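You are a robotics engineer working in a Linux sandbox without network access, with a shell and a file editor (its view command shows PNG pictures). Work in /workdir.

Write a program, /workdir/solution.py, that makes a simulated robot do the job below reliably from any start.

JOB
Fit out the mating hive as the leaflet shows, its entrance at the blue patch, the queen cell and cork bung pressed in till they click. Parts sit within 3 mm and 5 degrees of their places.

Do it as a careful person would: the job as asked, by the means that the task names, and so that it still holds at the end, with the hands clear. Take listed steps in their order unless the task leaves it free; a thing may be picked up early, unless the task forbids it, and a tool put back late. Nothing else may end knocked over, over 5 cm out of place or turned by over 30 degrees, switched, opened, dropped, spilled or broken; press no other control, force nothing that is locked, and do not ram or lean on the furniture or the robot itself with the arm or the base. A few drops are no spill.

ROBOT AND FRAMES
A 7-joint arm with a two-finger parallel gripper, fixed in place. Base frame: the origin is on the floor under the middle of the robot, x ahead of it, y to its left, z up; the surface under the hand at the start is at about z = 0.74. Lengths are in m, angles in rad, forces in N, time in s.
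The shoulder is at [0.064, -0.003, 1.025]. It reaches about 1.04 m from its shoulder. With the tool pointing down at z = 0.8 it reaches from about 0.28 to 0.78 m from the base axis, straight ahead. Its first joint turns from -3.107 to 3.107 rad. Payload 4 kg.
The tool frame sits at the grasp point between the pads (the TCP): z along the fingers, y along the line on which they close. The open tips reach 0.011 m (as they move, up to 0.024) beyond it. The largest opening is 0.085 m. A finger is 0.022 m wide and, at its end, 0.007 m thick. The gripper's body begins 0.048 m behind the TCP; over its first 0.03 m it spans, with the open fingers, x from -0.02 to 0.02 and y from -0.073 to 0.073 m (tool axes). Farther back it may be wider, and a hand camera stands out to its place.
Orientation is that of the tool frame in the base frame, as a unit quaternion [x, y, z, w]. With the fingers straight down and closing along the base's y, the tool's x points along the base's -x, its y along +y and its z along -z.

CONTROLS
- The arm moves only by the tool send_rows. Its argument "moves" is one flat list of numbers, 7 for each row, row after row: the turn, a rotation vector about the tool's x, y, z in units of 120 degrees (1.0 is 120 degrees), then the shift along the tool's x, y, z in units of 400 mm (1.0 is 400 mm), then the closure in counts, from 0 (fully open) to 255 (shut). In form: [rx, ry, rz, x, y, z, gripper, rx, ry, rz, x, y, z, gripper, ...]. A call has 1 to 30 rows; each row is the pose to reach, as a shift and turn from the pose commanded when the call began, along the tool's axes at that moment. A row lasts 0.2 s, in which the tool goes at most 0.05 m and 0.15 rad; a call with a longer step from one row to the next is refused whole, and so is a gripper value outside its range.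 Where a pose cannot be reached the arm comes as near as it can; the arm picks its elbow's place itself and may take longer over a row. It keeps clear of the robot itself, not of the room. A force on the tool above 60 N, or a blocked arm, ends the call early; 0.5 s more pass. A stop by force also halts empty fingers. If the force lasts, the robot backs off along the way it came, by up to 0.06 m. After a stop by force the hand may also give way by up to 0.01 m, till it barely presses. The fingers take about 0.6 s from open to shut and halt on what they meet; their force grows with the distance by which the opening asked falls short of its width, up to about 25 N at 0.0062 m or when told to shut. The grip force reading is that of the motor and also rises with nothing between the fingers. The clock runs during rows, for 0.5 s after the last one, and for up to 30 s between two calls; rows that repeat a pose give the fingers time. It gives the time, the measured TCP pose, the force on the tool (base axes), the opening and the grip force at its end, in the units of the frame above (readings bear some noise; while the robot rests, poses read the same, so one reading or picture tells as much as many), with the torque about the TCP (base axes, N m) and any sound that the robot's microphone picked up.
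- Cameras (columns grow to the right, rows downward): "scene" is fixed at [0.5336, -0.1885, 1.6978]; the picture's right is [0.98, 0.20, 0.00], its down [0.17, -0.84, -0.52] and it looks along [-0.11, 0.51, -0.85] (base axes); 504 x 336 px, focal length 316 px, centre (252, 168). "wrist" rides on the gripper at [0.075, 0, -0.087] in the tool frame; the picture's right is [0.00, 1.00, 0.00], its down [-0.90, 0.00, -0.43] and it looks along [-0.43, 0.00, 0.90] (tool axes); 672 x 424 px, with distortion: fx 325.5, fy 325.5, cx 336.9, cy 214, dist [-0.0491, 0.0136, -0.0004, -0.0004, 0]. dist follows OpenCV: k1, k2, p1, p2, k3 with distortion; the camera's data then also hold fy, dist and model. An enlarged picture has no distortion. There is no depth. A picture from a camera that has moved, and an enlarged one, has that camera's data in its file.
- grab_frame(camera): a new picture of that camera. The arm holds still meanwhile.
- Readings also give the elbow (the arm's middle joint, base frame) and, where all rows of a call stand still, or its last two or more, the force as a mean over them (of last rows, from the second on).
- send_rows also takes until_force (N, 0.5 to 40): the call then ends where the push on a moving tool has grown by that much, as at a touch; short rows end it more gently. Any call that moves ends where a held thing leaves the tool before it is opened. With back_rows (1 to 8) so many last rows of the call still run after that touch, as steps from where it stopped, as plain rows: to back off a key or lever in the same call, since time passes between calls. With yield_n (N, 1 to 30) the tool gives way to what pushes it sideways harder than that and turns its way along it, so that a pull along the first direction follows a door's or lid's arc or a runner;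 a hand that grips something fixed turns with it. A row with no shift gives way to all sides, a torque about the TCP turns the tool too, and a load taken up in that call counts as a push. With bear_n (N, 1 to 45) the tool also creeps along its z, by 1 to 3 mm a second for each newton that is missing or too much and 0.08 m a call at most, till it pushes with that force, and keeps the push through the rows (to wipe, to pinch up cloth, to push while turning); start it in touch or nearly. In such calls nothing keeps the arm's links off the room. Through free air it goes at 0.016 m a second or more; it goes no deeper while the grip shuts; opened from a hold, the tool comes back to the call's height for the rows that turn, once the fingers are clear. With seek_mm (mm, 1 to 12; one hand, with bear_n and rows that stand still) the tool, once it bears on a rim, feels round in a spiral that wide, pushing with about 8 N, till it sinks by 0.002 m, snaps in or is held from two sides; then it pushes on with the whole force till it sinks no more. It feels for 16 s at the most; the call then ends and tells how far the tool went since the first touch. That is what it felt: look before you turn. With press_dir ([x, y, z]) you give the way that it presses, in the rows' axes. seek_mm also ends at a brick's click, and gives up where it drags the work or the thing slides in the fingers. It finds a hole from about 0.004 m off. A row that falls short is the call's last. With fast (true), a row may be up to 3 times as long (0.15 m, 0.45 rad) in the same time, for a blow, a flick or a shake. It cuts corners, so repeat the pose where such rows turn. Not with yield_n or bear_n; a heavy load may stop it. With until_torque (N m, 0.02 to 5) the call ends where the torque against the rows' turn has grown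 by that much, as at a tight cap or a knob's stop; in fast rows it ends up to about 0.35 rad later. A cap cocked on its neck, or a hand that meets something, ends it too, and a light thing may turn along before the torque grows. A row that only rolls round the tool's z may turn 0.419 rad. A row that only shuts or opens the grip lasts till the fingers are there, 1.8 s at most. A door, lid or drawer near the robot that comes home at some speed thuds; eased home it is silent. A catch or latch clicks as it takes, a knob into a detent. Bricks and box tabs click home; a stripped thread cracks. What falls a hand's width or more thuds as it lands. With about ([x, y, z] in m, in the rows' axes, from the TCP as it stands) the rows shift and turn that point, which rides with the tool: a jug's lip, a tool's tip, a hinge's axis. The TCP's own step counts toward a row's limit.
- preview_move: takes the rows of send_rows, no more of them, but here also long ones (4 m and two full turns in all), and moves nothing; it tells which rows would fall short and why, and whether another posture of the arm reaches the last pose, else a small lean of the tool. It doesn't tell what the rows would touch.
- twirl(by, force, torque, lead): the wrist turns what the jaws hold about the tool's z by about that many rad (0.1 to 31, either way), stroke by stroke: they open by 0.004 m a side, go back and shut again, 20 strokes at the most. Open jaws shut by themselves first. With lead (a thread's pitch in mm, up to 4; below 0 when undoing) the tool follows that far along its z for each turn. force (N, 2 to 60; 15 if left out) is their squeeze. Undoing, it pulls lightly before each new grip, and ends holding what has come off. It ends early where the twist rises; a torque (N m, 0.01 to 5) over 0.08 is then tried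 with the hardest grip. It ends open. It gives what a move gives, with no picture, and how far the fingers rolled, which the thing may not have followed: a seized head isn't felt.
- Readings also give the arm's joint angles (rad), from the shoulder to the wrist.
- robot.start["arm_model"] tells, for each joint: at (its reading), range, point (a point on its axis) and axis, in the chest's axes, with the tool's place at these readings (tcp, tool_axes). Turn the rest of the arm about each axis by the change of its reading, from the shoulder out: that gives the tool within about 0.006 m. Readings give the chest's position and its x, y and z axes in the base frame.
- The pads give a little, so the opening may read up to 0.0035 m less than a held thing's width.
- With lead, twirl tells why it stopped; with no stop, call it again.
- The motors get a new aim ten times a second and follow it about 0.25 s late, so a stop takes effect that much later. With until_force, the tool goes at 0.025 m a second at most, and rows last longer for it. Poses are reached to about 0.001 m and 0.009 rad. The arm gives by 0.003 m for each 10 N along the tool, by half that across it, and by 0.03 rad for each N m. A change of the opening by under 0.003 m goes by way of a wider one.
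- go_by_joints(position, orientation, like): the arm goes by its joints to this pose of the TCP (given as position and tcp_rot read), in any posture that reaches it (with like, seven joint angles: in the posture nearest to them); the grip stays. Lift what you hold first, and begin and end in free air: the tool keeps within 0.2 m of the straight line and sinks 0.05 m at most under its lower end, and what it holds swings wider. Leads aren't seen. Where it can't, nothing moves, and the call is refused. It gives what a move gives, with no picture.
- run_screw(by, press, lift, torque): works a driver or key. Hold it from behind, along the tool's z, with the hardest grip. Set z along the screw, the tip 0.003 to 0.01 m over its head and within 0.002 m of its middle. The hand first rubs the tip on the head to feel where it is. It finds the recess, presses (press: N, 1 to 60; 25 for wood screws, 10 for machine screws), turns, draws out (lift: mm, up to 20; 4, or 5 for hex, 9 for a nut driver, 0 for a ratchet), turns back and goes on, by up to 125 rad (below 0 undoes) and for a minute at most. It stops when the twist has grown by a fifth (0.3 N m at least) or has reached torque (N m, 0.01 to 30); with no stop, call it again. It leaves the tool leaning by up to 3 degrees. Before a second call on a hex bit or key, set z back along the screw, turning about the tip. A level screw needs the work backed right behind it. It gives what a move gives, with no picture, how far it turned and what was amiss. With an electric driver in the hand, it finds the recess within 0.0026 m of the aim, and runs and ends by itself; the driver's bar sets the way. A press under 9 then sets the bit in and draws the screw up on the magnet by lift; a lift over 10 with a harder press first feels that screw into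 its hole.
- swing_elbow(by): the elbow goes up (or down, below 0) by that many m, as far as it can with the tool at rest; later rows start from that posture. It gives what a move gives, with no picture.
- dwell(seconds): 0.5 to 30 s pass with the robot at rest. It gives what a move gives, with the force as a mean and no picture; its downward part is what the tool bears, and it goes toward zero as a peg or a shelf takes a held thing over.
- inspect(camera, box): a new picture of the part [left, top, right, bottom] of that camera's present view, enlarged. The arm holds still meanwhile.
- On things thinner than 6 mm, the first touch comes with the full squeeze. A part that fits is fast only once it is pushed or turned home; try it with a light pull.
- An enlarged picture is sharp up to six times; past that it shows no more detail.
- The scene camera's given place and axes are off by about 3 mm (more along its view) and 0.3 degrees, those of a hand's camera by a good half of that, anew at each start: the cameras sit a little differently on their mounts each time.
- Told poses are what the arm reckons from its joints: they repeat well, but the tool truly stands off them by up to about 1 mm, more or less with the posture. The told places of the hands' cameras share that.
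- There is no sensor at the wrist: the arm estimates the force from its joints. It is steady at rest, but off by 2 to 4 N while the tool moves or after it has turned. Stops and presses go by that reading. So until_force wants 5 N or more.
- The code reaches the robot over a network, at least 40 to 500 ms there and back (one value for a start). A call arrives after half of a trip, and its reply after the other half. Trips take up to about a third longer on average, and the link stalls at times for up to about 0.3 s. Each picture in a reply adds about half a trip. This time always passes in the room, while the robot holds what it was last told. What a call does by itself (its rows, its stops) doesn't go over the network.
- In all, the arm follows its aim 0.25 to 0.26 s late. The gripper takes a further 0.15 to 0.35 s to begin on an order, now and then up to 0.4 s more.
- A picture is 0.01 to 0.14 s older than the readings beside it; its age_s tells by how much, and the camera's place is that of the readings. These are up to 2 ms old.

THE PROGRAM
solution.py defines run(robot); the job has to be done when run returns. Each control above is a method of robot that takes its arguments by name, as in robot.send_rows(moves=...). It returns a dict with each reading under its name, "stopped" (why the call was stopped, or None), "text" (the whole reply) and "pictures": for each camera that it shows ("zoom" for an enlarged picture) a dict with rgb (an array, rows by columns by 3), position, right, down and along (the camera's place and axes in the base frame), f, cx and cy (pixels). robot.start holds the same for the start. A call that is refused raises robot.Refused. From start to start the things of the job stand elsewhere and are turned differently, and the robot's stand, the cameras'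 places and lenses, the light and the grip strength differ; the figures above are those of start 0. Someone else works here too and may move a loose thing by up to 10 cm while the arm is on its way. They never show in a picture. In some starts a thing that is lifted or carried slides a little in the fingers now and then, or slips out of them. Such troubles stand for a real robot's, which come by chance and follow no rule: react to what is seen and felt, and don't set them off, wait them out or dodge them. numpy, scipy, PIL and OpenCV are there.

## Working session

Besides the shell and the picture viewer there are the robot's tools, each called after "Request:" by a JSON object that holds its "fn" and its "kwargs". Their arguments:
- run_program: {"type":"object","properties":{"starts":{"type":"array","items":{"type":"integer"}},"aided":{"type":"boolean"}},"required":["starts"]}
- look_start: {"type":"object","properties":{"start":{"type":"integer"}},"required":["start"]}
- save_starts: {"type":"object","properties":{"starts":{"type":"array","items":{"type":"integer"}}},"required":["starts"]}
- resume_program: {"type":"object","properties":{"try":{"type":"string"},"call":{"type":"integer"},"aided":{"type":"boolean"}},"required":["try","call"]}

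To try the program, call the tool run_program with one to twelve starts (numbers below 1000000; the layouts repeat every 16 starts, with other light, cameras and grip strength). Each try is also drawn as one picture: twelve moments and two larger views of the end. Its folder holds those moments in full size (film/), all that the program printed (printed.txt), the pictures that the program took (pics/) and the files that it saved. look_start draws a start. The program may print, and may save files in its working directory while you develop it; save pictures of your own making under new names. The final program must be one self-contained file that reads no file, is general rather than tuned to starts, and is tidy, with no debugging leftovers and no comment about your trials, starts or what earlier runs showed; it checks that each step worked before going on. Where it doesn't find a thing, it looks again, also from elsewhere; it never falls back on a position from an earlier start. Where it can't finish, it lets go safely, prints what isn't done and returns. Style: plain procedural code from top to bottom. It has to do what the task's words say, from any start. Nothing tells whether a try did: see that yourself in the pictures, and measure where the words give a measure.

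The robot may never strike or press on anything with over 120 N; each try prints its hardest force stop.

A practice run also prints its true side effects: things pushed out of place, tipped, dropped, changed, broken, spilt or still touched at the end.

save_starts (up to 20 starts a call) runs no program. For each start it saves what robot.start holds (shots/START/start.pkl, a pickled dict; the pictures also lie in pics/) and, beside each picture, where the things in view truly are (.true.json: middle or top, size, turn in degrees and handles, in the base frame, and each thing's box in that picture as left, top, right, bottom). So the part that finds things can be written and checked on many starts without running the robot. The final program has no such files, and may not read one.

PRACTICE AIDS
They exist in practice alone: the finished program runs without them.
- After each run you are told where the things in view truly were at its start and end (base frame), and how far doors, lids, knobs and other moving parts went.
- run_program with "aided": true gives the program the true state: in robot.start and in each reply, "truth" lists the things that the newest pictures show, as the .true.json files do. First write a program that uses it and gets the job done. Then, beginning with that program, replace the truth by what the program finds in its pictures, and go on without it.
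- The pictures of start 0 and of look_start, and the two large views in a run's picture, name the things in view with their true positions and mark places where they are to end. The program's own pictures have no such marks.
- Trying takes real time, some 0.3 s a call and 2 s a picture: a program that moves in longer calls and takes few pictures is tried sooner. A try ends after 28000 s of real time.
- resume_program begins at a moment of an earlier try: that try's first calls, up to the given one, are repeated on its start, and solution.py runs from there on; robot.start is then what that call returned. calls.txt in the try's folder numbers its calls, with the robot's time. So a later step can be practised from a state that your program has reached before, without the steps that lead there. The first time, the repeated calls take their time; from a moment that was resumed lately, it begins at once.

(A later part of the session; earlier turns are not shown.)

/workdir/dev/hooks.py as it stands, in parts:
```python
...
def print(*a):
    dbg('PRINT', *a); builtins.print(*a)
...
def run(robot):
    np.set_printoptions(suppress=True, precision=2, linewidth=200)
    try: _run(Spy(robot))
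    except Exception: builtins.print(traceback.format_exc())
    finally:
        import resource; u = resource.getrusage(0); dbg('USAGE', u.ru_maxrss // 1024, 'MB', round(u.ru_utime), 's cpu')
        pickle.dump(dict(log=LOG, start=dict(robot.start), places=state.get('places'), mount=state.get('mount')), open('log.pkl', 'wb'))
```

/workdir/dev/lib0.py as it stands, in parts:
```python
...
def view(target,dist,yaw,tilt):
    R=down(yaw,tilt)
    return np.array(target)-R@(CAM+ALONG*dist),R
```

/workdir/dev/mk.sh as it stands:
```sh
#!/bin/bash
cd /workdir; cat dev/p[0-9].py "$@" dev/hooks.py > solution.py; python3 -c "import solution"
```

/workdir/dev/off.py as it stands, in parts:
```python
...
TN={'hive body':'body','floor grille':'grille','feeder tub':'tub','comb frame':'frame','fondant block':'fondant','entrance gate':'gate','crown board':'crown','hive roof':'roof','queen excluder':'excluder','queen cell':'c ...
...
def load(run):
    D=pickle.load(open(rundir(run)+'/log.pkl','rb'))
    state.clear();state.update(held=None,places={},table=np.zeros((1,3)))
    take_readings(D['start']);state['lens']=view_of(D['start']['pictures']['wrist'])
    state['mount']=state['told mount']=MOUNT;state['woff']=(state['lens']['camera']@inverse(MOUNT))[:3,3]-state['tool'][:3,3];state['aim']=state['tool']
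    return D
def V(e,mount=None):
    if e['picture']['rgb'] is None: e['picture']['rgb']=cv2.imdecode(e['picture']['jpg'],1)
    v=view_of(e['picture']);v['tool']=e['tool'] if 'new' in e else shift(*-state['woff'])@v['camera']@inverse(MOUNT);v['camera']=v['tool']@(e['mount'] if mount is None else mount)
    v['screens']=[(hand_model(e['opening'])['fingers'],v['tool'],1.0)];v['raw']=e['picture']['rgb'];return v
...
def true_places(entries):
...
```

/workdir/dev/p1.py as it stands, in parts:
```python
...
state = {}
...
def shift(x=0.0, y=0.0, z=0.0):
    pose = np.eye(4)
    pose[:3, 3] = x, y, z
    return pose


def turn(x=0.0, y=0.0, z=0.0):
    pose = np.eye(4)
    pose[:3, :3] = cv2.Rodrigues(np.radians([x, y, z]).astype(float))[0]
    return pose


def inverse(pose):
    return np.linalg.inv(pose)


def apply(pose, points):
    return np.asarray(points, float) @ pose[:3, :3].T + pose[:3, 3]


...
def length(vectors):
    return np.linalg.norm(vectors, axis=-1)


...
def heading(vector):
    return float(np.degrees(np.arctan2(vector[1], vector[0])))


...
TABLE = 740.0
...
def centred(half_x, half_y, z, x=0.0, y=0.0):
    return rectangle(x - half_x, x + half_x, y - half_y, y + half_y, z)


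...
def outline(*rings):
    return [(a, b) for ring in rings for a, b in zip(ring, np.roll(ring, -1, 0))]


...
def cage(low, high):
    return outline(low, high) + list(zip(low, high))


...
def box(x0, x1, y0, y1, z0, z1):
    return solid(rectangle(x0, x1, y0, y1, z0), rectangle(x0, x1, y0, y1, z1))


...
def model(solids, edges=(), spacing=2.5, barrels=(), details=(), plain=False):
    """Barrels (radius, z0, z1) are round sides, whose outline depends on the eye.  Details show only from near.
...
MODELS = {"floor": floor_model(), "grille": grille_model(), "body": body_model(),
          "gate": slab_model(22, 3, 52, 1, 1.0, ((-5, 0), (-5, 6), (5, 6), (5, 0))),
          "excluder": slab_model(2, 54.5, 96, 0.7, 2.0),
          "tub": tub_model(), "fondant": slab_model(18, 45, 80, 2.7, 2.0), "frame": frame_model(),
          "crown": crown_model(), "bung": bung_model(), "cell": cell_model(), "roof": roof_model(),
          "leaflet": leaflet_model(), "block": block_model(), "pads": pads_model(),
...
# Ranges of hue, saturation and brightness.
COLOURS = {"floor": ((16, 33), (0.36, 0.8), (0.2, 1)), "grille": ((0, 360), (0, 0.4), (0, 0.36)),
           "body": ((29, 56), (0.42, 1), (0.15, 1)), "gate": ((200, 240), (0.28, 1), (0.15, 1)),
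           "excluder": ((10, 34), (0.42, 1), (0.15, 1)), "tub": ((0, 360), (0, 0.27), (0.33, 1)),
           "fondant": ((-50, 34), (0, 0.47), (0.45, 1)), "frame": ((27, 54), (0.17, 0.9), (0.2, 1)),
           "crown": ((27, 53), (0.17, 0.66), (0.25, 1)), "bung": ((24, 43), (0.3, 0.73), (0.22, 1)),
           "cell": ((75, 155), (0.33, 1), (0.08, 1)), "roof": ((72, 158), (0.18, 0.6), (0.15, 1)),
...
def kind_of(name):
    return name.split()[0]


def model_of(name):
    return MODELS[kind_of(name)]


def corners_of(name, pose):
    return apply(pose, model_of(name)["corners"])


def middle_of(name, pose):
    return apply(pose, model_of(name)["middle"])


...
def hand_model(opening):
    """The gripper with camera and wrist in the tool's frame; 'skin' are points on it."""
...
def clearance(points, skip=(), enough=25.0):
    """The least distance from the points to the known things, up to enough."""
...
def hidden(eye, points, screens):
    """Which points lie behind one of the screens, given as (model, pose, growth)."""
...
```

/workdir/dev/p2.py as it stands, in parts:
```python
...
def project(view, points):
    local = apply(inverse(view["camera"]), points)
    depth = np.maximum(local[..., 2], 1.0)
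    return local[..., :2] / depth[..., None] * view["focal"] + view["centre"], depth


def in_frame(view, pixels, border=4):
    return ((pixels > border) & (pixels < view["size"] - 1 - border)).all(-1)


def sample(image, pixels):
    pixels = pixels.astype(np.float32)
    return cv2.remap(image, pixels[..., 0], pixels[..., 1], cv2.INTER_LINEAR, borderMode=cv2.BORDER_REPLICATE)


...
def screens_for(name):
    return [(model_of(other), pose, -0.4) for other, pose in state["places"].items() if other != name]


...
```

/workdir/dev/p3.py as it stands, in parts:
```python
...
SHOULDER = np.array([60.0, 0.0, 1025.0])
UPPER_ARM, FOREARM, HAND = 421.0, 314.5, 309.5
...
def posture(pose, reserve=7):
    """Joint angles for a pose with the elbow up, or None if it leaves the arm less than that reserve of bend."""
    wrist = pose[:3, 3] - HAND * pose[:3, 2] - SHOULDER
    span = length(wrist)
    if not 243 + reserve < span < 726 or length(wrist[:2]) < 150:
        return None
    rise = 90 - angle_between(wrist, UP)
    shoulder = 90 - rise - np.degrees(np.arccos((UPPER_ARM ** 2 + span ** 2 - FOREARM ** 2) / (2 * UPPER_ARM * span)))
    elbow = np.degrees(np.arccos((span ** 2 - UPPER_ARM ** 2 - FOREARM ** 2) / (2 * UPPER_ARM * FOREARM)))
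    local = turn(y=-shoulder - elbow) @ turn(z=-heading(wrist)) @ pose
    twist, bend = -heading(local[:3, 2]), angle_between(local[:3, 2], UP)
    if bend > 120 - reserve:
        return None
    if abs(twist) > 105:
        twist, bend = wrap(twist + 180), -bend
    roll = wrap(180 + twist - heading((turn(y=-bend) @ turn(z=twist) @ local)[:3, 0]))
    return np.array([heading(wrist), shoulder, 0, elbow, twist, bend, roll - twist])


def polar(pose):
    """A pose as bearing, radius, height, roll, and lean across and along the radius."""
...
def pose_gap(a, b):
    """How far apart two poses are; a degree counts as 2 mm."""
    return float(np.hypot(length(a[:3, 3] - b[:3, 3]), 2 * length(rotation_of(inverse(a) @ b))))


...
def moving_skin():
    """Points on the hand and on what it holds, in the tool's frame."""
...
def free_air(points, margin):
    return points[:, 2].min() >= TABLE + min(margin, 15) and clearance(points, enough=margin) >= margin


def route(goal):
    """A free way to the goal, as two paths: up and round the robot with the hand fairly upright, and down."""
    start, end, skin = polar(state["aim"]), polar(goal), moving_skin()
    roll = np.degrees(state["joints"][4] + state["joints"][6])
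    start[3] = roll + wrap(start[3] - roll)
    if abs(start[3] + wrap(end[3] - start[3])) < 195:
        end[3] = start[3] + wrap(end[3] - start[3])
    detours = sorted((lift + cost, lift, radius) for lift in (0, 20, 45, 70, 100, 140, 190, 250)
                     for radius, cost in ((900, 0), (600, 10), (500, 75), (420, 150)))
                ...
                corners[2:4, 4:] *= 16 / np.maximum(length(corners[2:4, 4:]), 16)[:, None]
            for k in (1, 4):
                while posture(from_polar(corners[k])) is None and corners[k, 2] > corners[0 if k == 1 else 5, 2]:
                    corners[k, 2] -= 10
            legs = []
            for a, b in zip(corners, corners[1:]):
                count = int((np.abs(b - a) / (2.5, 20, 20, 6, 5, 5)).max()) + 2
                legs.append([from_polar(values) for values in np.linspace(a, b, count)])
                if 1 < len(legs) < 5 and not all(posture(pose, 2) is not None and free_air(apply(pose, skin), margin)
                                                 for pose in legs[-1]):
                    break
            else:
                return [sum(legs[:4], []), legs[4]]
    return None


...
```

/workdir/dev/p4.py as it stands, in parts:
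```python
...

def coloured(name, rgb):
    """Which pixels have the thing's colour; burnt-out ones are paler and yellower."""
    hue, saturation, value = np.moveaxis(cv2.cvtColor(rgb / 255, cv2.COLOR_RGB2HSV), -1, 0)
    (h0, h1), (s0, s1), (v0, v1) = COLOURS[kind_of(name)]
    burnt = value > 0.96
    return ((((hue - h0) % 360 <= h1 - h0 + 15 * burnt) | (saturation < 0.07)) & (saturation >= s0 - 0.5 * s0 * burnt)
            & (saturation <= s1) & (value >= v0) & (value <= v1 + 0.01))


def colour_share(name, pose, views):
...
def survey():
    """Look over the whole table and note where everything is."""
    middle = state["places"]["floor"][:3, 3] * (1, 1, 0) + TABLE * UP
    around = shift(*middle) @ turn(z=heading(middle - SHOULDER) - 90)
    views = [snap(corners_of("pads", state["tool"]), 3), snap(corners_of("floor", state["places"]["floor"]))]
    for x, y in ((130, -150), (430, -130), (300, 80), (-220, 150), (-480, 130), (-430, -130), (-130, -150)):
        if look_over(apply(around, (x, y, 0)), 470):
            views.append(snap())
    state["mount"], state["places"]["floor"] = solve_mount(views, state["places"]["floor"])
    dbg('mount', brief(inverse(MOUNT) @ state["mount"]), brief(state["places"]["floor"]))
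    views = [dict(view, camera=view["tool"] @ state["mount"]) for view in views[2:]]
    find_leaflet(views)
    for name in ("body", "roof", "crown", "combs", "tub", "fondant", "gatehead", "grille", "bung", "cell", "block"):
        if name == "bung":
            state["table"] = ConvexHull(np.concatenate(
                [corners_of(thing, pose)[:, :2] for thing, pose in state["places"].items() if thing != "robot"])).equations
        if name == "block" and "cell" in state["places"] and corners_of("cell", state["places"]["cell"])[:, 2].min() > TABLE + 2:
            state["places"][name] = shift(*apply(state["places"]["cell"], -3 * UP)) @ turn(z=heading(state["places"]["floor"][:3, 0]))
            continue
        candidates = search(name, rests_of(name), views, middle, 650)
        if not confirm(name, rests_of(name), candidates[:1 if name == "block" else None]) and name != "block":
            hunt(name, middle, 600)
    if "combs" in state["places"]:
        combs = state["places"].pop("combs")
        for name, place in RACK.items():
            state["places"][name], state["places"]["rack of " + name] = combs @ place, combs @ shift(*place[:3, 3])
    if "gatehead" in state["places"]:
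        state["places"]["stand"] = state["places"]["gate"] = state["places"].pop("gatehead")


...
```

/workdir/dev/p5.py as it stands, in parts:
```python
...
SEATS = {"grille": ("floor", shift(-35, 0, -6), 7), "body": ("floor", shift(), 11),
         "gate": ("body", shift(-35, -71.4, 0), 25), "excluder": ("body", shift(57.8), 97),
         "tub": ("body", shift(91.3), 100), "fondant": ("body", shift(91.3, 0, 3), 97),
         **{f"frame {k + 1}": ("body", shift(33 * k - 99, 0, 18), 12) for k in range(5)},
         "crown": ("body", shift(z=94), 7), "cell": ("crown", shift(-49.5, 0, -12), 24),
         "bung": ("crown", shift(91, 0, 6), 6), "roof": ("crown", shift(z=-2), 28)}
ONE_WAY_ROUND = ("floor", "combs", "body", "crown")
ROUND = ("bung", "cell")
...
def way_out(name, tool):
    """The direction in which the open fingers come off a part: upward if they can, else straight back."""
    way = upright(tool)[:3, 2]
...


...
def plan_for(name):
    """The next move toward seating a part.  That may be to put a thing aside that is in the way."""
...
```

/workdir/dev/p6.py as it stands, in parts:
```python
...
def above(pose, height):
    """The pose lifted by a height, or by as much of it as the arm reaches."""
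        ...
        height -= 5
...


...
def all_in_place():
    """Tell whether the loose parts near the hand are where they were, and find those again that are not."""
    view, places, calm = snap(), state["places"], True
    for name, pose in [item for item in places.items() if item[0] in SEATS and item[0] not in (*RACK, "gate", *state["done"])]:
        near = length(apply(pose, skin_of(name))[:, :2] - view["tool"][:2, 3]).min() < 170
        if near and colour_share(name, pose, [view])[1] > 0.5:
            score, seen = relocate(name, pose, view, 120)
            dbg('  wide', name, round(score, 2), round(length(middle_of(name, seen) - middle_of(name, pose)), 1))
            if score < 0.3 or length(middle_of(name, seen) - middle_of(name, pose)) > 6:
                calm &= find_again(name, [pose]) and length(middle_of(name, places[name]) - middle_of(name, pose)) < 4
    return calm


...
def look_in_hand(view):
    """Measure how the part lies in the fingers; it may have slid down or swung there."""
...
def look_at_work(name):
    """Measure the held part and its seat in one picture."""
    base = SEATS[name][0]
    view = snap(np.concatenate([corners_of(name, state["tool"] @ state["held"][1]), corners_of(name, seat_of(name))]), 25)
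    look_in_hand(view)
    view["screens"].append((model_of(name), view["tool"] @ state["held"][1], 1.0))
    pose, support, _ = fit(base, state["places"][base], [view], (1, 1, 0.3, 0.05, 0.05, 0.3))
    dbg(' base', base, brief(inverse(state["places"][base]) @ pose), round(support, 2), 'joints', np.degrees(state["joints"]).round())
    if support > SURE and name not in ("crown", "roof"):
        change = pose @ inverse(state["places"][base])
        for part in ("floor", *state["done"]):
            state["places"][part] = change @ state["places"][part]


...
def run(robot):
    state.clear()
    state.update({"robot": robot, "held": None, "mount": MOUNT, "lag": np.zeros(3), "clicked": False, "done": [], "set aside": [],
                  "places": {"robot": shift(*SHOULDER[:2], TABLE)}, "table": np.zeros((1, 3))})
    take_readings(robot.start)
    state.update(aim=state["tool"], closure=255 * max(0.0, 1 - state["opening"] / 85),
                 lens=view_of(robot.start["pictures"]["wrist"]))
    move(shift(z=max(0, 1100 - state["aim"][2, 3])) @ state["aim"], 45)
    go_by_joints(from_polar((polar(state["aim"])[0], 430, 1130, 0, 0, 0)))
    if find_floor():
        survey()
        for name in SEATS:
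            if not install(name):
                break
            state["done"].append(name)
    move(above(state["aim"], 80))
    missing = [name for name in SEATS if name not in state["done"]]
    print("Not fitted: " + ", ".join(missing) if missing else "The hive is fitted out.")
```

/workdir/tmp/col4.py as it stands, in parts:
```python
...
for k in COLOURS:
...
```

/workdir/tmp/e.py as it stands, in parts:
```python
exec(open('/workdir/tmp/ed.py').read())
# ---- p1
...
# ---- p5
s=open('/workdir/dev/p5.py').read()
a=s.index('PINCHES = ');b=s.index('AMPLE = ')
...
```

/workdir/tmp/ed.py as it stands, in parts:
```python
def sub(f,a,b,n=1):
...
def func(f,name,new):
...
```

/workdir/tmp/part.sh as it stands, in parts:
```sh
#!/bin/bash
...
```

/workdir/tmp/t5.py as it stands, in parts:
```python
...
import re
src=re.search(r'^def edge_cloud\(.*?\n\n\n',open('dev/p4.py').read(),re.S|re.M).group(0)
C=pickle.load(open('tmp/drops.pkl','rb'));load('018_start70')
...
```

View /workdir/tmp/a.png

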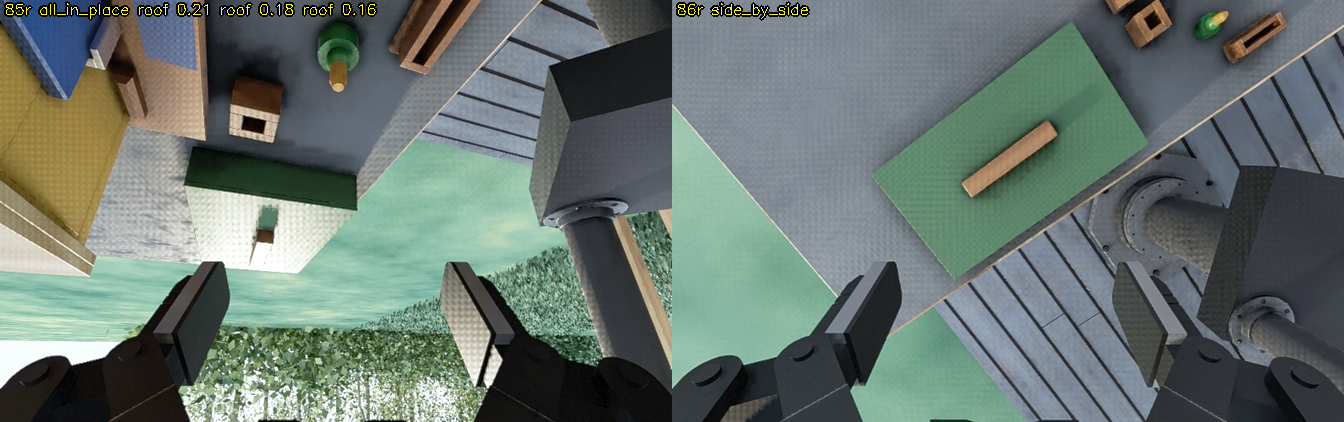

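```bash
cd /workdir; export OMP_NUM_THREADS=1 OPENBLAS_NUM_THREADS=1; cat > tmp/r112.py <<'E'
exec(open('/workdir/dev/off.py').read())
def dbg(*a): pass
D=load('025_start112');L=D['log'];e=L[-1];n='gate'
state.update(places=dict(D['places']),failures=[],done=['grille','body'],aim=e['tool'],tool=e['tool'],opening=85,closure=0);state['set aside']=[]
P0=next(e['places'] for e in L if 'grille' in e['places'])
state["table"] = ConvexHull(np.concatenate([corners_of(name, pose)[:, :2] for name, pose in P0.items() if name != "robot"])).equations
print(polar(e['tool']),posture(e['tool']),posture(e['tool'],2),length(e['tool'][:3,3]-HAND*e['tool'][:3,2]-SHOULDER))
state['joints']=np.radians(posture(e['tool'],-5))
plan=plan_for(n);pose=plan['source'];name=n
goal = pose @ plan["pose"]
skin, way = apply(goal, hand_model(plan["opening"])["skin"]), way_out(name, goal)
over = min((corners_of(name, pose) @ way).max() - (skin @ way).min(), 45)
hover = shift(*((over + 14) * way)) @ goal
g=above(hover, max(46, TABLE + 116 - over - skin[:, 2].min()))
print(polar(g),posture(g),length(g[:3,3]-HAND*g[:3,2]-SHOULDER),length((g[:3,3]-HAND*g[:3,2]-SHOULDER)[:2]),clearance(apply(g,moving_skin())),clearance(apply(e['tool'],moving_skin())))
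print(route(g) is None)
E
python3 tmp/r112.py; tail -20 runs/025_start112/dev.txt | head -3 | cut -c1-200;  sed -n '/^def clearance/,/^def hidden/p' dev/p1.py; grep -n '"robot"' dev/p1.py
```

```text
[  57.11  690.23  887.9  -101.99   -6.76    3.08] None None 727.8547737624547
[138 299s p29]  felt round [ 0.9 -0.7  0.8] [-0.97 -0.96  0.19] [ 1.4 -1.9  1. ] False
[146 310s p30]   steady floor [ 0.3 -0.1  0.1] [0.   0.   0.04] 0.82 1
[146 310s p30] SEATED body [-0.5  0.4 -0.5] [-0.26  0.12 -0.03] [0.74] (0.9396551724137931, np.float64(0.58))
def clearance(points, skip=(), enough=25.0):
    """The least distance from the points to the known things, up to enough."""
    least = enough
    for name, pose in state["places"].items():
        if name in skip:
            continue
        shape = model_of(name)
        local = apply(inverse(pose), points)
        local = local[((local > shape["low"] - least) & (local < shape["high"] + least)).all(1)]
        for piece in shape["solids"] if len(local) else ():
            least = min(least, -depth_in(piece, local).max())
    return least


def depth_in_things(points, skip=()):
    """How deep each point lies in the table or in a known thing of a kind not skipped; below 0 outside them all."""
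    return np.max([TABLE - points[:, 2]] + [depth_in(piece, apply(inverse(pose), points))
                                            for name, pose in state["places"].items() if kind_of(name) not in skip
                                            for piece in model_of(name)["solids"]], 0)


def hidden(eye, points, screens):
270:          "robot": model([drum(62, 0, 400), box(-200, 130, -160, 160, -50, 10)])}AttributeError: 'NoneType' object has no attribute 'radians'

The above exception was the direct cause of the following exception:

Traceback (most recent call last):
  File "/workdir/tmp/r112.py", line 8, in <module>
    state['joints']=np.radians(posture(e['tool'],-5))
                    ~~~~~~~~~~^^^^^^^^^^^^^^^^^^^^^^^
TypeError: loop of ufunc does not support argument 0 of type NoneType which has no callable radians method
```

```bash
cd /workdir; export OMP_NUM_THREADS=1 OPENBLAS_NUM_THREADS=1; cat > tmp/final.py <<'E'
"""final.py RUNS: last true place of each part against its seat (hive frame)"""
exec(open('/workdir/dev/off.py').read())
for run in sys.argv[1:]:
    D=load(run);L=D['log'];first=true_places(L[:24]);fl=next(e for e in L if 'grille' in e['places'])['places']['floor']
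    R=turn(z=heading(D['places']['floor'][:3,0]))
    h=shift(*np.mean([(shift(*first['frame %d'%(k+1)][:3,3])@R@shift(-195-40*k,0,22))[:3,3] for k in range(5)],0))@R
    if length(h[:3,3]-fl[:3,3])>8: h=fl
    P={'floor':h};out=run[4:]+': floor est %s'%(inverse(h)@D['places']['floor'])[:2,3].round(1)
    for n,(b,p,_) in SEATS.items():
        P[n]=P[b]@p;m=middle_of(n,P[n]);c=None
        for e in L[::-1]:
            ts=[t for t in e['truth'] or [] if TN.get(t['name'])==kind_of(n)]
            if kind_of(n)=='frame': ts=[t for t in ts if length(np.array(t['centre'])*1000-m)<16]
            if ts: c=ts[0];break
        if c is None: out+=' %s ?'%n;continue
        d=(np.array(c['centre'])*1000-m)@h[:3,:3];y=(c['yaw']-heading(h[:3,0])+90)%180-90
        if length(d)>float(os.environ.get('T',1.8)) or c['tilt']>2 or n not in ROUND and abs(y)>2 or n in os.environ.get('A','').split(','): out+=' %s%s'%(n,d.round(1))+(' y%.0f t%d'%(y,c['tilt']) if c['tilt'] or abs(y)>1 and n not in ROUND else '')
    print(out)
E
A=roof,crown,body python3 tmp/final.py 025_start108 025_start109 025_start110 025_start111 025_start113 025_start115 025_start116 025_start117 025_start86 025_start95; grep -h "SEATED roof\|in hand roof" runs/025_start1{08,11,16}/dev.txt | cut -c1-120; grep -n -A3 '"roof":\|"crown":' dev/p1.py | head -20; tmp/part.sh 025_start111 roof | tail -8 | cut -c1-200
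```

```text
start108: floor est [-1.  -2.1] body[-0.6 -0.   0. ] fondant[ 1.4 -1.8  1. ] frame 1[ 0.1 -1.9  0. ] frame 3[-0.9 -1.7  0. ] crown[-0.6 -0.8  0. ] roof[-2.  -0.8  0. ]
start109: floor est [0.6 0.5] body[-0.2  0.6  0. ] crown[ 1.2 -0.2  0. ] roof[0.5 0.5 0. ]
start110: floor est [-0.3 -1. ] body[-1.  -0.8  0. ] fondant[-0.3 -1.5  1. ] frame 4[-2.   0.2  0. ] crown[-1.   0.2  0. ] roof[-1.   0.2  0. ]
start111: floor est [ 1.  -1.2] body[0.8 0.3 0. ] crown[1.5 0.3 0. ] roof[2.9 0.3 0. ]
start113: floor est [ 0.2 -0.1] body[-0.3  0.6  0. ] fondant[1. 2. 1.] crown[ 1.1 -0.1  0. ] roof[0.4 0.6 0. ]
start115: floor est [-0.7 -0.5] body[-1.2  0.3  0. ] frame 2[-1.7  0.9  0. ] frame 5[-1.7  1.   0. ] crown[-1.2 -0.4  0. ] roof[ 0.2 -0.4  0. ]
start116: floor est [ 1.  -1.1] body[ 0.7 -0.5  0. ] crown[ 1.4 -0.6  0. ] roof[ 2.1 -1.3  0. ]
start117: floor est [-0.6 -0.8] body[-1.   0.9  0. ] frame 2[-2.  -0.1  0. ] frame 3[-2.   1.9  0. ] crown[-1.   0.9  0. ] roof[-1.  -0.1  0. ]
start86: floor est [ 0.  -1.8] body[0.6 0.3 0. ] crown[ 1.4 -1.1  0. ] roof[ 1.4 -1.1  0. ]
start95: floor est [-1.  -1.2] body[-1.   0.3  0. ] excluder[-2.3 -0.3  0. ] tub[-1.8  1.2  0. ] fondant[-1.8  1.2  1. ] crown[-0.3 -1.2  0. ] roof[-0.3 -1.2  0. ]
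[641 967s p102]  in hand roof [ 0.7 -0.2 -0.2] [-0.07  0.01 -0.01] 0.8 5
[659 990s p104] SEATED roof [-0.7  1.1 -0.1] [ 0.52 -0.46 -0.1 ] [0.75] (0.8899082568807339, np.float64(0.56))
[850 1525s p159]  in hand roof [ 0.2 -0.3 -0.7] [-0.23 -0.38  0.07] 0.7 5
[868 1552s p161] SEATED roof [ 1.1 -0.2 -0.1] [ 0.18 -0.39  0.03] [0.67] (0.8767123287671232, np.float64(0.575))
[592 894s p95]  in hand roof [ 0.2 -0.3 -1. ] [-0.19 -0.23 -0.01] 0.79 5
[610 917s p97] SEATED roof [ 0.7 -0.9  0.2] [ 0.09 -0.13 -0.08] [0.76] (0.883177570093458, np.float64(0.565))
265:          "crown": crown_model(), "bung": bung_model(), "cell": cell_model(), "roof": roof_model(),
266-          "leaflet": leaflet_model(), "block": block_model(), "pads": pads_model(),
267-          "rack": model([box(-25, 25, -68, 68, -8, 0), box(-11, 11, -58, 58, -2, 20)]),
268-          "gatehead": model([box(-22, 22, -3, 3, 19, 52)], cage(centred(22, 3, 20), centred(22, 3, 51.3))[4:], 1.0),
--
284:           "crown": ((27, 53), (0.17, 0.66), (0.25, 1)), "bung": ((24, 43), (0.3, 0.73), (0.22, 1)),
285:           "cell": ((75, 155), (0.33, 1), (0.08, 1)), "roof": ((72, 158), (0.18, 0.6), (0.15, 1)),
286-           "combs": ((20, 54), (0.17, 0.9), (0.2, 1)), "block": ((12, 34), (0.4, 1), (0.08, 1))}
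287-COLOURS["gatehead"] = COLOURS["gate"]
288-
[842 1510s p158] seen roof [-0.3 -0.4 0.6] [-0.13 0.65 -0.03] 0.79 joints [85. 45. -11. 81. 9. 55. 37.]
[846 1516s p158] shut 20.0 38.3 [-0.2 0.4 -0.6] [0.02 -0.13 0.06] [0.1 0.2 2.5]
[850 1525s p159] in hand roof [0.2 -0.3 -0.7] [-0.23 -0.38 0.07] 0.7 5
[857 1537s p159] inserted touch 0 [-0.1 0.8 -0.3] [-0.09 -0.18 -0.02] [1.3 -0.9 -1.1] False
[868 1552s p161] SEATED roof [1.1 -0.2 -0.1] [0.18 -0.39 0.03] [0.67] (0.8767123287671232, (0.575))
[869 1554s p161] PRINT The hive is fitted out.
[869 1554s p161] USAGE 364 MB 241 s cpu
```

```bash
cd /workdir; export OMP_NUM_THREADS=1 OPENBLAS_NUM_THREADS=1; sed -n '/^def crown_model/,/^def bung_model/p;/^def roof_model/,/^def /p' dev/p1.py; grep -h "p15[89]\]\|p16.\]" runs/025_start111/dev.txt | cut -c1-150; python3 tmp/show.py 025_start111 158,159,160,161 2
```

```text
def crown_model():
    edges = outline(centred(135, 73, 12), centred(10, 30, 26, x=10), circle(7.35, 12, x=-49.5), circle(13.2, 12, x=91))
    return model([box(-135, 135, -73, 73, 0, 12), box(0, 20, -30, 30, 10, 26)], edges)


def roof_model():
def roof_model():
    edges = cage(centred(143, 81, 0), centred(143, 81, 42)) + outline(centred(60, 10, 58))
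    edges = cage(centred(143, 81, 0), centred(143, 81, 42)) + outline(centred(60, 10, 58))
    return model([box(-143, 143, -81, 81, 0, 42), box(-60, 60, -10, 10, 40, 58)], edges)
    return model([box(-143, 143, -81, 81, 0, 42), box(-60, 60, -10, 10, 40, 58)], edges)




def bung_model():
def bung_model():
[842 1510s p158]  seen roof [-0.3 -0.4  0.6] [-0.13  0.65 -0.03] 0.79 joints [ 85.  45. -11.  81.   9.  55.  37.]
[845 1514s p158]  down None [-0.3  0.4 -0.2] [ 0.09 -0.28  0.06] [-0.3  1.   2.2]
[846 1516s p158]  shut 20.0 38.3 [-0.2  0.4 -0.6] [ 0.02 -0.13  0.06] [0.1 0.2 2.5]
[847 1518s p158]  lifted None 20.0 [-0.9  0.2 -4.6]
[850 1525s p159]  in hand roof [ 0.2 -0.3 -0.7] [-0.23 -0.38  0.07] 0.7 5
[850 1525s p159]  base crown [-0.  0.  0.] [-0. -0. -0.] 0.0 joints [ 47.  39. -10.  64.   7.  78.  78.]
[857 1537s p159]  inserted stopped in row 9: the force on the tool changed by 0 [-0.1  0.8 -0.3] [-0.09 -0.18 -0.02] [ 1.3 -0.9 -1.1] False
[868 1552s p161]   steady floor [0.5 0.7 0.1] [-0.   -0.   -0.07] 0.87 2
[868 1552s p161] SEATED roof [ 1.1 -0.2 -0.1] [ 0.18 -0.39  0.03] [0.67] (0.8767123287671232, np.float64(0.575))
[869 1554s p161] PRINT The hive is fitted out.
[869 1554s p161] USAGE 364 MB 241 s cpu
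```

View /workdir/tmp/a.png

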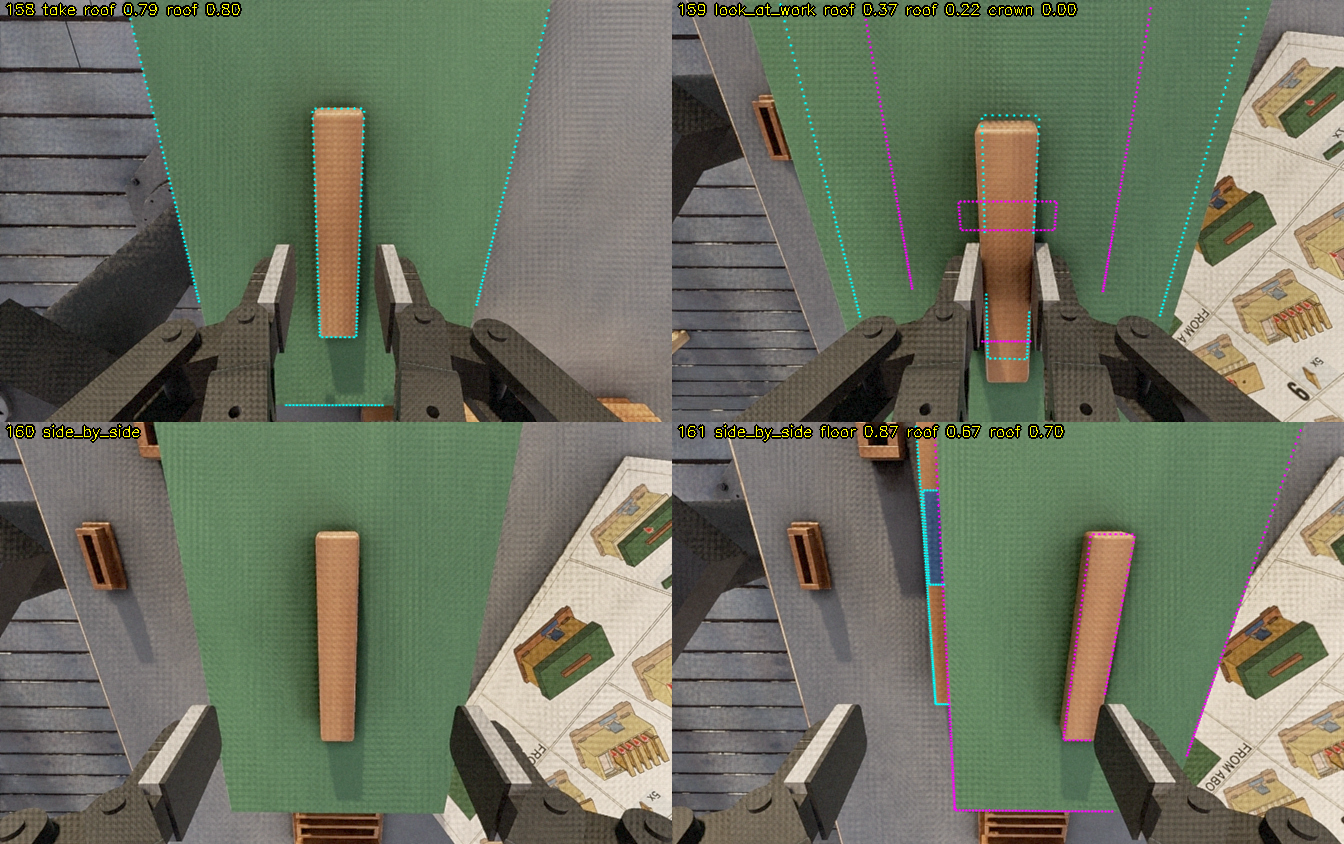

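```bash
cd /workdir; export OMP_NUM_THREADS=1 OPENBLAS_NUM_THREADS=1; sed -n '/^def cage/,/^def /p' dev/p1.py | head -8; sed -n '/^def model(/,/^def [a-z_]*model()/p' dev/p1.py | head -30; sed -n '/^def visible_dots/,/^def edge_prof/p' dev/p2.py
cat > tmp/roofb.py <<'E'
exec(open('/workdir/dev/off.py').read())
def dbg(*a): pass
S=[]
for run in sorted(glob.glob('runs/01[68]_*')+glob.glob('runs/02[1345]_*')):
    D=load(run)
    for i,e in enumerate(D['log']):
        t=[t for t in e['truth'] or [] if t['name']=='hive roof']
        if t and e['held'] and e['held'][0]=='roof' and e['by']=='look_at_work' and t[0]['tilt']<2: S.append((V(e),e,np.array(t[0]['centre'])*1000))
print(len(S))
base=cage(centred(143, 81, 0), centred(143, 81, 42))
for nm,edges,sol in [('old',outline(centred(60,10,58)),box(-60, 60, -10, 10, 40, 58)),
   *[('foot %.1f'%c,outline(centred(60-c,10-c/2,58-c),centred(60,10,42.1)),box(-60+c, 60-c, -10+c/2, 10-c/2, 40, 58-c)) for c in (0,.5,.8,1.2)]]:
    MODELS['roof']=model([box(-143, 143, -81, 81, 0, 42), sol], base+edges);E=[]
    for v,e,c in S:
        state.update(places=e['places'],held=e['held']);s=look_in_hand(v);p=v['tool']@state['held'][1]
        E.append([*((middle_of('roof',p)-c)@v['tool'][:3,:3]),s])
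    print(nm,np.mean(E,0),np.std(E,0))
E
python3 tmp/roofb.py
```

```text
def cage(low, high):
    return outline(low, high) + list(zip(low, high))


def solid(*rings):
def model(solids, edges=(), spacing=2.5, barrels=(), details=(), plain=False):
    """Barrels (radius, z0, z1) are round sides, whose outline depends on the eye.  Details show only from near.
    A plain thing has one colour all over, so the edges within its silhouette are faint."""
    corners = np.concatenate([piece["corners"] for piece in solids])
    low, high = corners.min(0), corners.max(0)
    filling = np.random.default_rng(0).uniform(low, high, (1500, 3))
    inside = np.any([depth_in(piece, filling) > 0 for piece in solids], 0)
    return {"solids": solids, "dots": dotted(edges, spacing), "near dots": dotted([*edges, *details], spacing),
            "spacing": spacing, "barrels": barrels, "plain": plain, "corners": corners, "low": low, "high": high,
            "middle": (low + high) / 2, "size": length(high - low), "filling": filling[inside][:200],
            "dense filling": filling[inside]}


def floor_model():
def visible_dots(name, pose, view, screens):
    """The points on a thing's edges that the view shows, the edges' directions, and how clearly they should show."""
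    shape, eye = model_of(name), view["camera"][:3, 3]
    local_eye = apply(inverse(pose), eye)
    points, ways = shape["near dots" if view["focal"] > 2 * length(local_eye - shape["middle"]) else "dots"]
    for radius, z0, z1 in shape["barrels"]:
        if length(local_eye[:2]) > 2 * radius:
            spread = np.degrees(np.arccos(radius / length(local_eye[:2])))
            sides = [[(radius * cos(a), radius * sin(a), z) for z in (z0, z1)]
                     for a in (heading(local_eye) - spread, heading(local_eye) + spread)]
            more = dotted(sides, shape["spacing"])
            points, ways = np.concatenate([points, more[0]]), np.concatenate([ways, more[1]])
    points, ways = apply(pose, points), ways @ pose[:3, :3].T
    keep = in_frame(view, project(view, points)[0]) & (length(np.cross(ways, unit(points - eye))) > 0.1)
    points, ways = points[keep], ways[keep]
    keep = ~hidden(eye, points, [(shape, pose, -0.4)] + view["screens"] + screens)
    points, ways, weights = points[keep], ways[keep], np.ones(keep.sum())
    if shape["plain"]:
        aside = 0.5 * unit(np.cross(ways, points - eye))
        beyond = eye + 4 * (np.r_[points + aside, points - aside] - eye)
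        left, right = hidden(eye, beyond, [(shape, pose, 0.0)]).reshape(2, -1)
        weights[left & right] = 0.35
        ways[right] *= -1
    return points, ways, weights


def edge_profiles(name, view, points, ways, weights, pivot, spread, reach):
23
old [ 0.25 -0.03  0.62  0.78] [0.71 0.39 0.49 0.05]
foot 0.0 [ 0.03 -0.04  0.62  0.78] [0.71 0.39 0.49 0.05]
foot 0.5 [ 0.14 -0.12  0.75  0.59] [0.9  0.53 1.23 0.05]
foot 0.8 [ 0.24 -0.22  1.02  0.58] [0.97 0.44 0.89 0.06]
foot 1.2 [ 0.25 -0.21  1.13  0.58] [0.91 0.6  0.56 0.06]
```

```bash
cd /workdir; export OMP_NUM_THREADS=1 OPENBLAS_NUM_THREADS=1; mkdir -p bak/c025; cp dev/p[0-9].py bak/c025/; cat > tmp/e1.py <<'E'
exec(open('/workdir/tmp/ed.py').read())
sub('dev/p1.py','outline(centred(60, 10, 58))','outline(centred(60, 10, 42), centred(60, 10, 58))')
s=open('dev/p1.py').read();a=s.index('COLOURS = {');b=s.index('COLOURS["gatehead"]')
s=s[:a]+'''COLOURS = {"floor": ((12, 37), (0.3, 0.82), (0.2, 1)), "grille": ((0, 360), (0, 0.4), (0, 0.38)),
           "body": ((29, 56), (0.42, 1), (0.15, 1)), "gate": ((200, 240), (0.28, 1), (0.15, 1)),
           "excluder": ((10, 35), (0.42, 1), (0.15, 1)), "tub": ((0, 360), (0, 0.29), (0.31, 1)),
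           "fondant": ((-50, 36), (0, 0.47), (0.42, 1)), "frame": ((26, 54), (0.16, 0.9), (0.2, 1)),
           "crown": ((26, 53), (0.17, 0.66), (0.25, 1)), "bung": ((24, 43), (0.3, 0.73), (0.22, 1)),
           "cell": ((75, 155), (0.3, 1), (0.08, 1)), "roof": ((72, 158), (0.18, 0.6), (0.15, 1)),
           "combs": ((20, 54), (0.17, 0.9), (0.2, 1)), "block": ((12, 34), (0.4, 1), (0.08, 1))}
'''+s[b:]
s=s.replace('COLOURS["gatehead"] = COLOURS["gate"]\n','COLOURS["gatehead"] = COLOURS["gate"]\nFLOOR_RGB = np.array([152, 101, 65])\n')
open('dev/p1.py','w').write(s)
func('dev/p4.py','coloured','''def coloured(name, rgb):
    """Which pixels have the thing's colour; burnt-out ones are paler and yellower."""
    balanced = np.where(rgb > 250, 1, np.minimum(rgb * state["gains"] / 255, 1)).astype(np.float32)
    hue, saturation, value = np.moveaxis(cv2.cvtColor(balanced, cv2.COLOR_RGB2HSV), -1, 0)
    (h0, h1), (s0, s1), (v0, v1) = COLOURS[kind_of(name)]
    burnt = rgb.max(-1) > 245
    return ((((hue - h0) % 360 <= h1 - h0 + 15 * burnt) | (saturation < 0.07)) & (saturation >= s0 - 0.5 * s0 * burnt)
            & (saturation <= s1) & (value >= v0) & (value <= v1))
''')
func('dev/p4.py','colour_share','''def colours_on(name, pose, view):
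    """A row of the colours that a view shows on a thing, and how much of the thing it shows."""
    points = apply(pose, model_of(name)["filling"])
    pixels = project(view, points)[0]
    shown = in_frame(view, pixels)
    shown[shown] = ~hidden(view["camera"][:3, 3], points[shown], view["screens"] + screens_for(name))
    return sample(view["rgb"], pixels[None] * shown[:, None])[:, shown], shown.mean()


def colour_share(name, pose, views):
    """How much of a thing has its colour in the views, and the most of it that one view shows."""
    samples = [colours_on(name, pose, view) for view in views]
    hits = [hit for colours, shown in samples if shown for hit in coloured(name, colours)[0]]
    return (float(np.mean(hits)), max(shown for _, shown in samples)) if hits else (0.0, 0.0)


def balance_colours(view):
    """Gauge the colour cast of light and camera on the floor board."""
    logs = np.log((1 + colours_on("floor", state["places"]["floor"], view)[0][0]) / FLOOR_RGB)
    state["gains"] = np.exp(-0.8 * np.median(logs - logs.mean(1, keepdims=True), 0).clip(-0.25, 0.25))
    dbg('gains', state["gains"])
''')
sub('dev/p4.py','''    for x, y in ((130, -150), (430''','''    balance_colours(views[1])
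    for x, y in ((130, -150), (430''')
sub('dev/p6.py','''"table": np.zeros((1, 3))})''','''"table": np.zeros((1, 3)), "gains": np.ones(3)})''')
sub('dev/p3.py','if not 243 + reserve < span < 726 or','if not 243 + reserve < span < 733 - reserve or')
sub('dev/p3.py','''def route(goal):''','''def passable(pose, skin, margin):
    """Whether the hand may pass through a pose; less is asked close to where it is now."""
    near = pose_gap(pose, state["aim"]) < 30
    return (near or posture(pose, 2) is not None) and free_air(apply(pose, skin), margin - 3 * near)


def route(goal):''')
sub('dev/p3.py','''not all(posture(pose, 2) is not None and free_air(apply(pose, skin), margin)
                                                 for pose in legs[-1]):''','''not all(passable(pose, skin, margin) for pose in legs[-1]):''')
sub('dev/p5.py','"roof": ("crown", shift(z=-2), 28)','"roof": ("body", shift(z=92), 28)')
sub('dev/p6.py','''for part in ("floor", *state["done"]):''','''for part in ("crown",) if base == "crown" else ("floor", *state["done"]):''')
sub('dev/off.py','table=np.zeros((1,3)))','table=np.zeros((1,3)),gains=D.get("gains",np.ones(3)))')
sub('dev/hooks.py',"mount=state.get('mount')), open","mount=state.get('mount'), gains=state.get('gains')), open")
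E
python3 tmp/e1.py; sed -i "s/posture(e\['tool'\],-5)/posture(e['tool'],2)/" tmp/r112.py; python3 tmp/r112.py; grep -n "gains\|table" tmp/res.py; cat dev/final.sh
```

```text
[  57.11  690.23  887.9  -101.99   -6.76    3.08] None None 727.8547737624547
7:table=ConvexHull(np.concatenate([corners_of(t,p)[:,:2] for t,p in first.items() if t!='robot'])).equations
8:S=dict(places={k:v.tolist() for k,v in e['places'].items()},mount=e['mount'].tolist(),done=done,table=table.tolist(),held=e['held'] and (e['held'][0],e['held'][1].tolist()))
14:                  "places": {k: np.array(v) for k, v in S['places'].items()}, "table": np.array(S['table'])})
#!/bin/bash
# tidy build without hooks
cd /workdir; cat dev/p[0-9].py | grep -v '^\s*dbg(' | python3 -c "import sys;print(sys.stdin.read().rstrip())" > solution.py; python3 -m py_compile solution.py && wc -l solution.py; grep -n 'brief\|dbg' solution.pyTraceback (most recent call last):
  File "/workdir/tmp/e1.py", line 2, in <module>
    sub('dev/p1.py','outline(centred(60, 10, 58))','outline(centred(60, 10, 42), centred(60, 10, 58))')
    ~~~^^^^^^^^^^^^^^^^^^^^^^^^^^^^^^^^^^^^^^^^^^^^^^^^^^^^^^^^^^^^^^^^^^^^^^^^^^^^^^^^^^^^^^^^^^^^^^^^
  File "<string>", line 2, in sub
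FileNotFoundError: [Errno 2] No such file or directory: '/workdir/dev/dev/p1.py.py'
AttributeError: 'NoneType' object has no attribute 'radians'

The above exception was the direct cause of the following exception:

Traceback (most recent call last):
  File "/workdir/tmp/r112.py", line 8, in <module>
    state['joints']=np.radians(posture(e['tool'],2))
                    ~~~~~~~~~~^^^^^^^^^^^^^^^^^^^^^^
TypeError: loop of ufunc does not support argument 0 of type NoneType which has no callable radians method
```

```bash
cd /workdir; export OMP_NUM_THREADS=1 OPENBLAS_NUM_THREADS=1; cat tmp/ed.py; sed -i -E "s#(sub|func)\('dev/([a-z0-9]+)\.py'#\1('\2'#" tmp/e1.py; python3 tmp/e1.py;  python3 tmp/r112.py; sed -i 's/"table": np.array(S\[.table.\])/&, "gains": np.ones(3)/' tmp/res.py; python3 tmp/col4.py | grep -v "^[a-z]" | cut -c1-200
```

```text
def sub(f,a,b,n=1):
    f='/workdir/dev/%s.py'%f;s=open(f).read()
    assert s.count(a)==n,(f,s.count(a),a)
    open(f,'w').write(s.replace(a,b))
def func(f,name,new):
    import re
    f='/workdir/dev/%s.py'%f;s=open(f).read()
    m=re.search(r'^def %s\(.*?\n\n\n'%name,s,re.S|re.M);assert m,name
    open(f,'w').write(s[:m.start()]+(new.strip('\n')+'\n\n\n' if new.strip() else '')+s[m.end():])
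[  57.11  690.23  887.9  -101.99   -6.76    3.08] None [  60.06   69.37    0.     16.71    6.64   97.31 -104.29] 727.8547737624547
[ 58.22 379.37 891.51 -13.15  -3.65 -15.57] [ 61.97  13.71   0.   127.46  11.43  23.92 -26.75] 339.2565704277925 296.9666703087564 25.0 25.0
False
     
     0.28 018_start67:52 [45.78  0.16  0.44]
     
     0.00 024_start103:85 [28.73  0.1   0.29] | 0.08 015_start39:17 [21.    0.58  0.35] | 0.14 023_start85:17 [23.3   0.65  0.31] | 0.14 024_start101:26 [22.23  0.62  0.36]
     0.04 016_start49:88 [40.15  0.56  0.67] | 0.04 016_start49:82 [40.31  0.56  0.75] | 0.07 016_start58:89 [38.05  0.7   0.48] | 0.08 016_start58:88 [38.54  0.67  0.5 ]
     0.46 024_start96:92 [29.69  0.14  0.45] | 0.56 018_start64:39 [74.87  0.05  0.43] | 0.56 024_start96:107 [29.41  0.12  0.5 ] | 0.56 024_start96:91 [30.65  0.12  0.55]
     0.57 024_start103:111 [1.91 0.28 0.52] | 0.58 025_start116:42 [-5.15  0.21  0.52] | 0.59 024_start105:83 [12.75  0.26  0.54] | 0.60 024_start105:99 [13.    0.27  0.55]
     0.56 016_start52:87 [28.04  0.65  0.63] | 0.56 018_start64:25 [28.49  0.58  0.63] | 0.60 018_start64:25 [33.24  0.67  0.23] | 0.60 023_start85:35 [35.55  0.61  0.24]
     0.69 024_start96:202 [28.58  0.32  0.75]
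     
     0.47 018_start65:26 [71.5   0.57  0.37] | 0.51 016_start51:32 [118.15   0.69   0.19] | 0.57 025_start113:32 [98.31  0.61  0.27] | 0.57 016_start49:30 [92.2   0.57  0.35]
     0.07 025_start113:85 [52.54  0.14  0.94] | 0.44 025_start111:118 [72.28  0.22  0.68] | 0.51 025_start95:120 [78.03  0.24  0.65] | 0.64 023_start92:26 [87.69  0.27  0.64]
     
     
     
```

```bash
cd /workdir; dev/mk.sh
```

```text
(no output)
```

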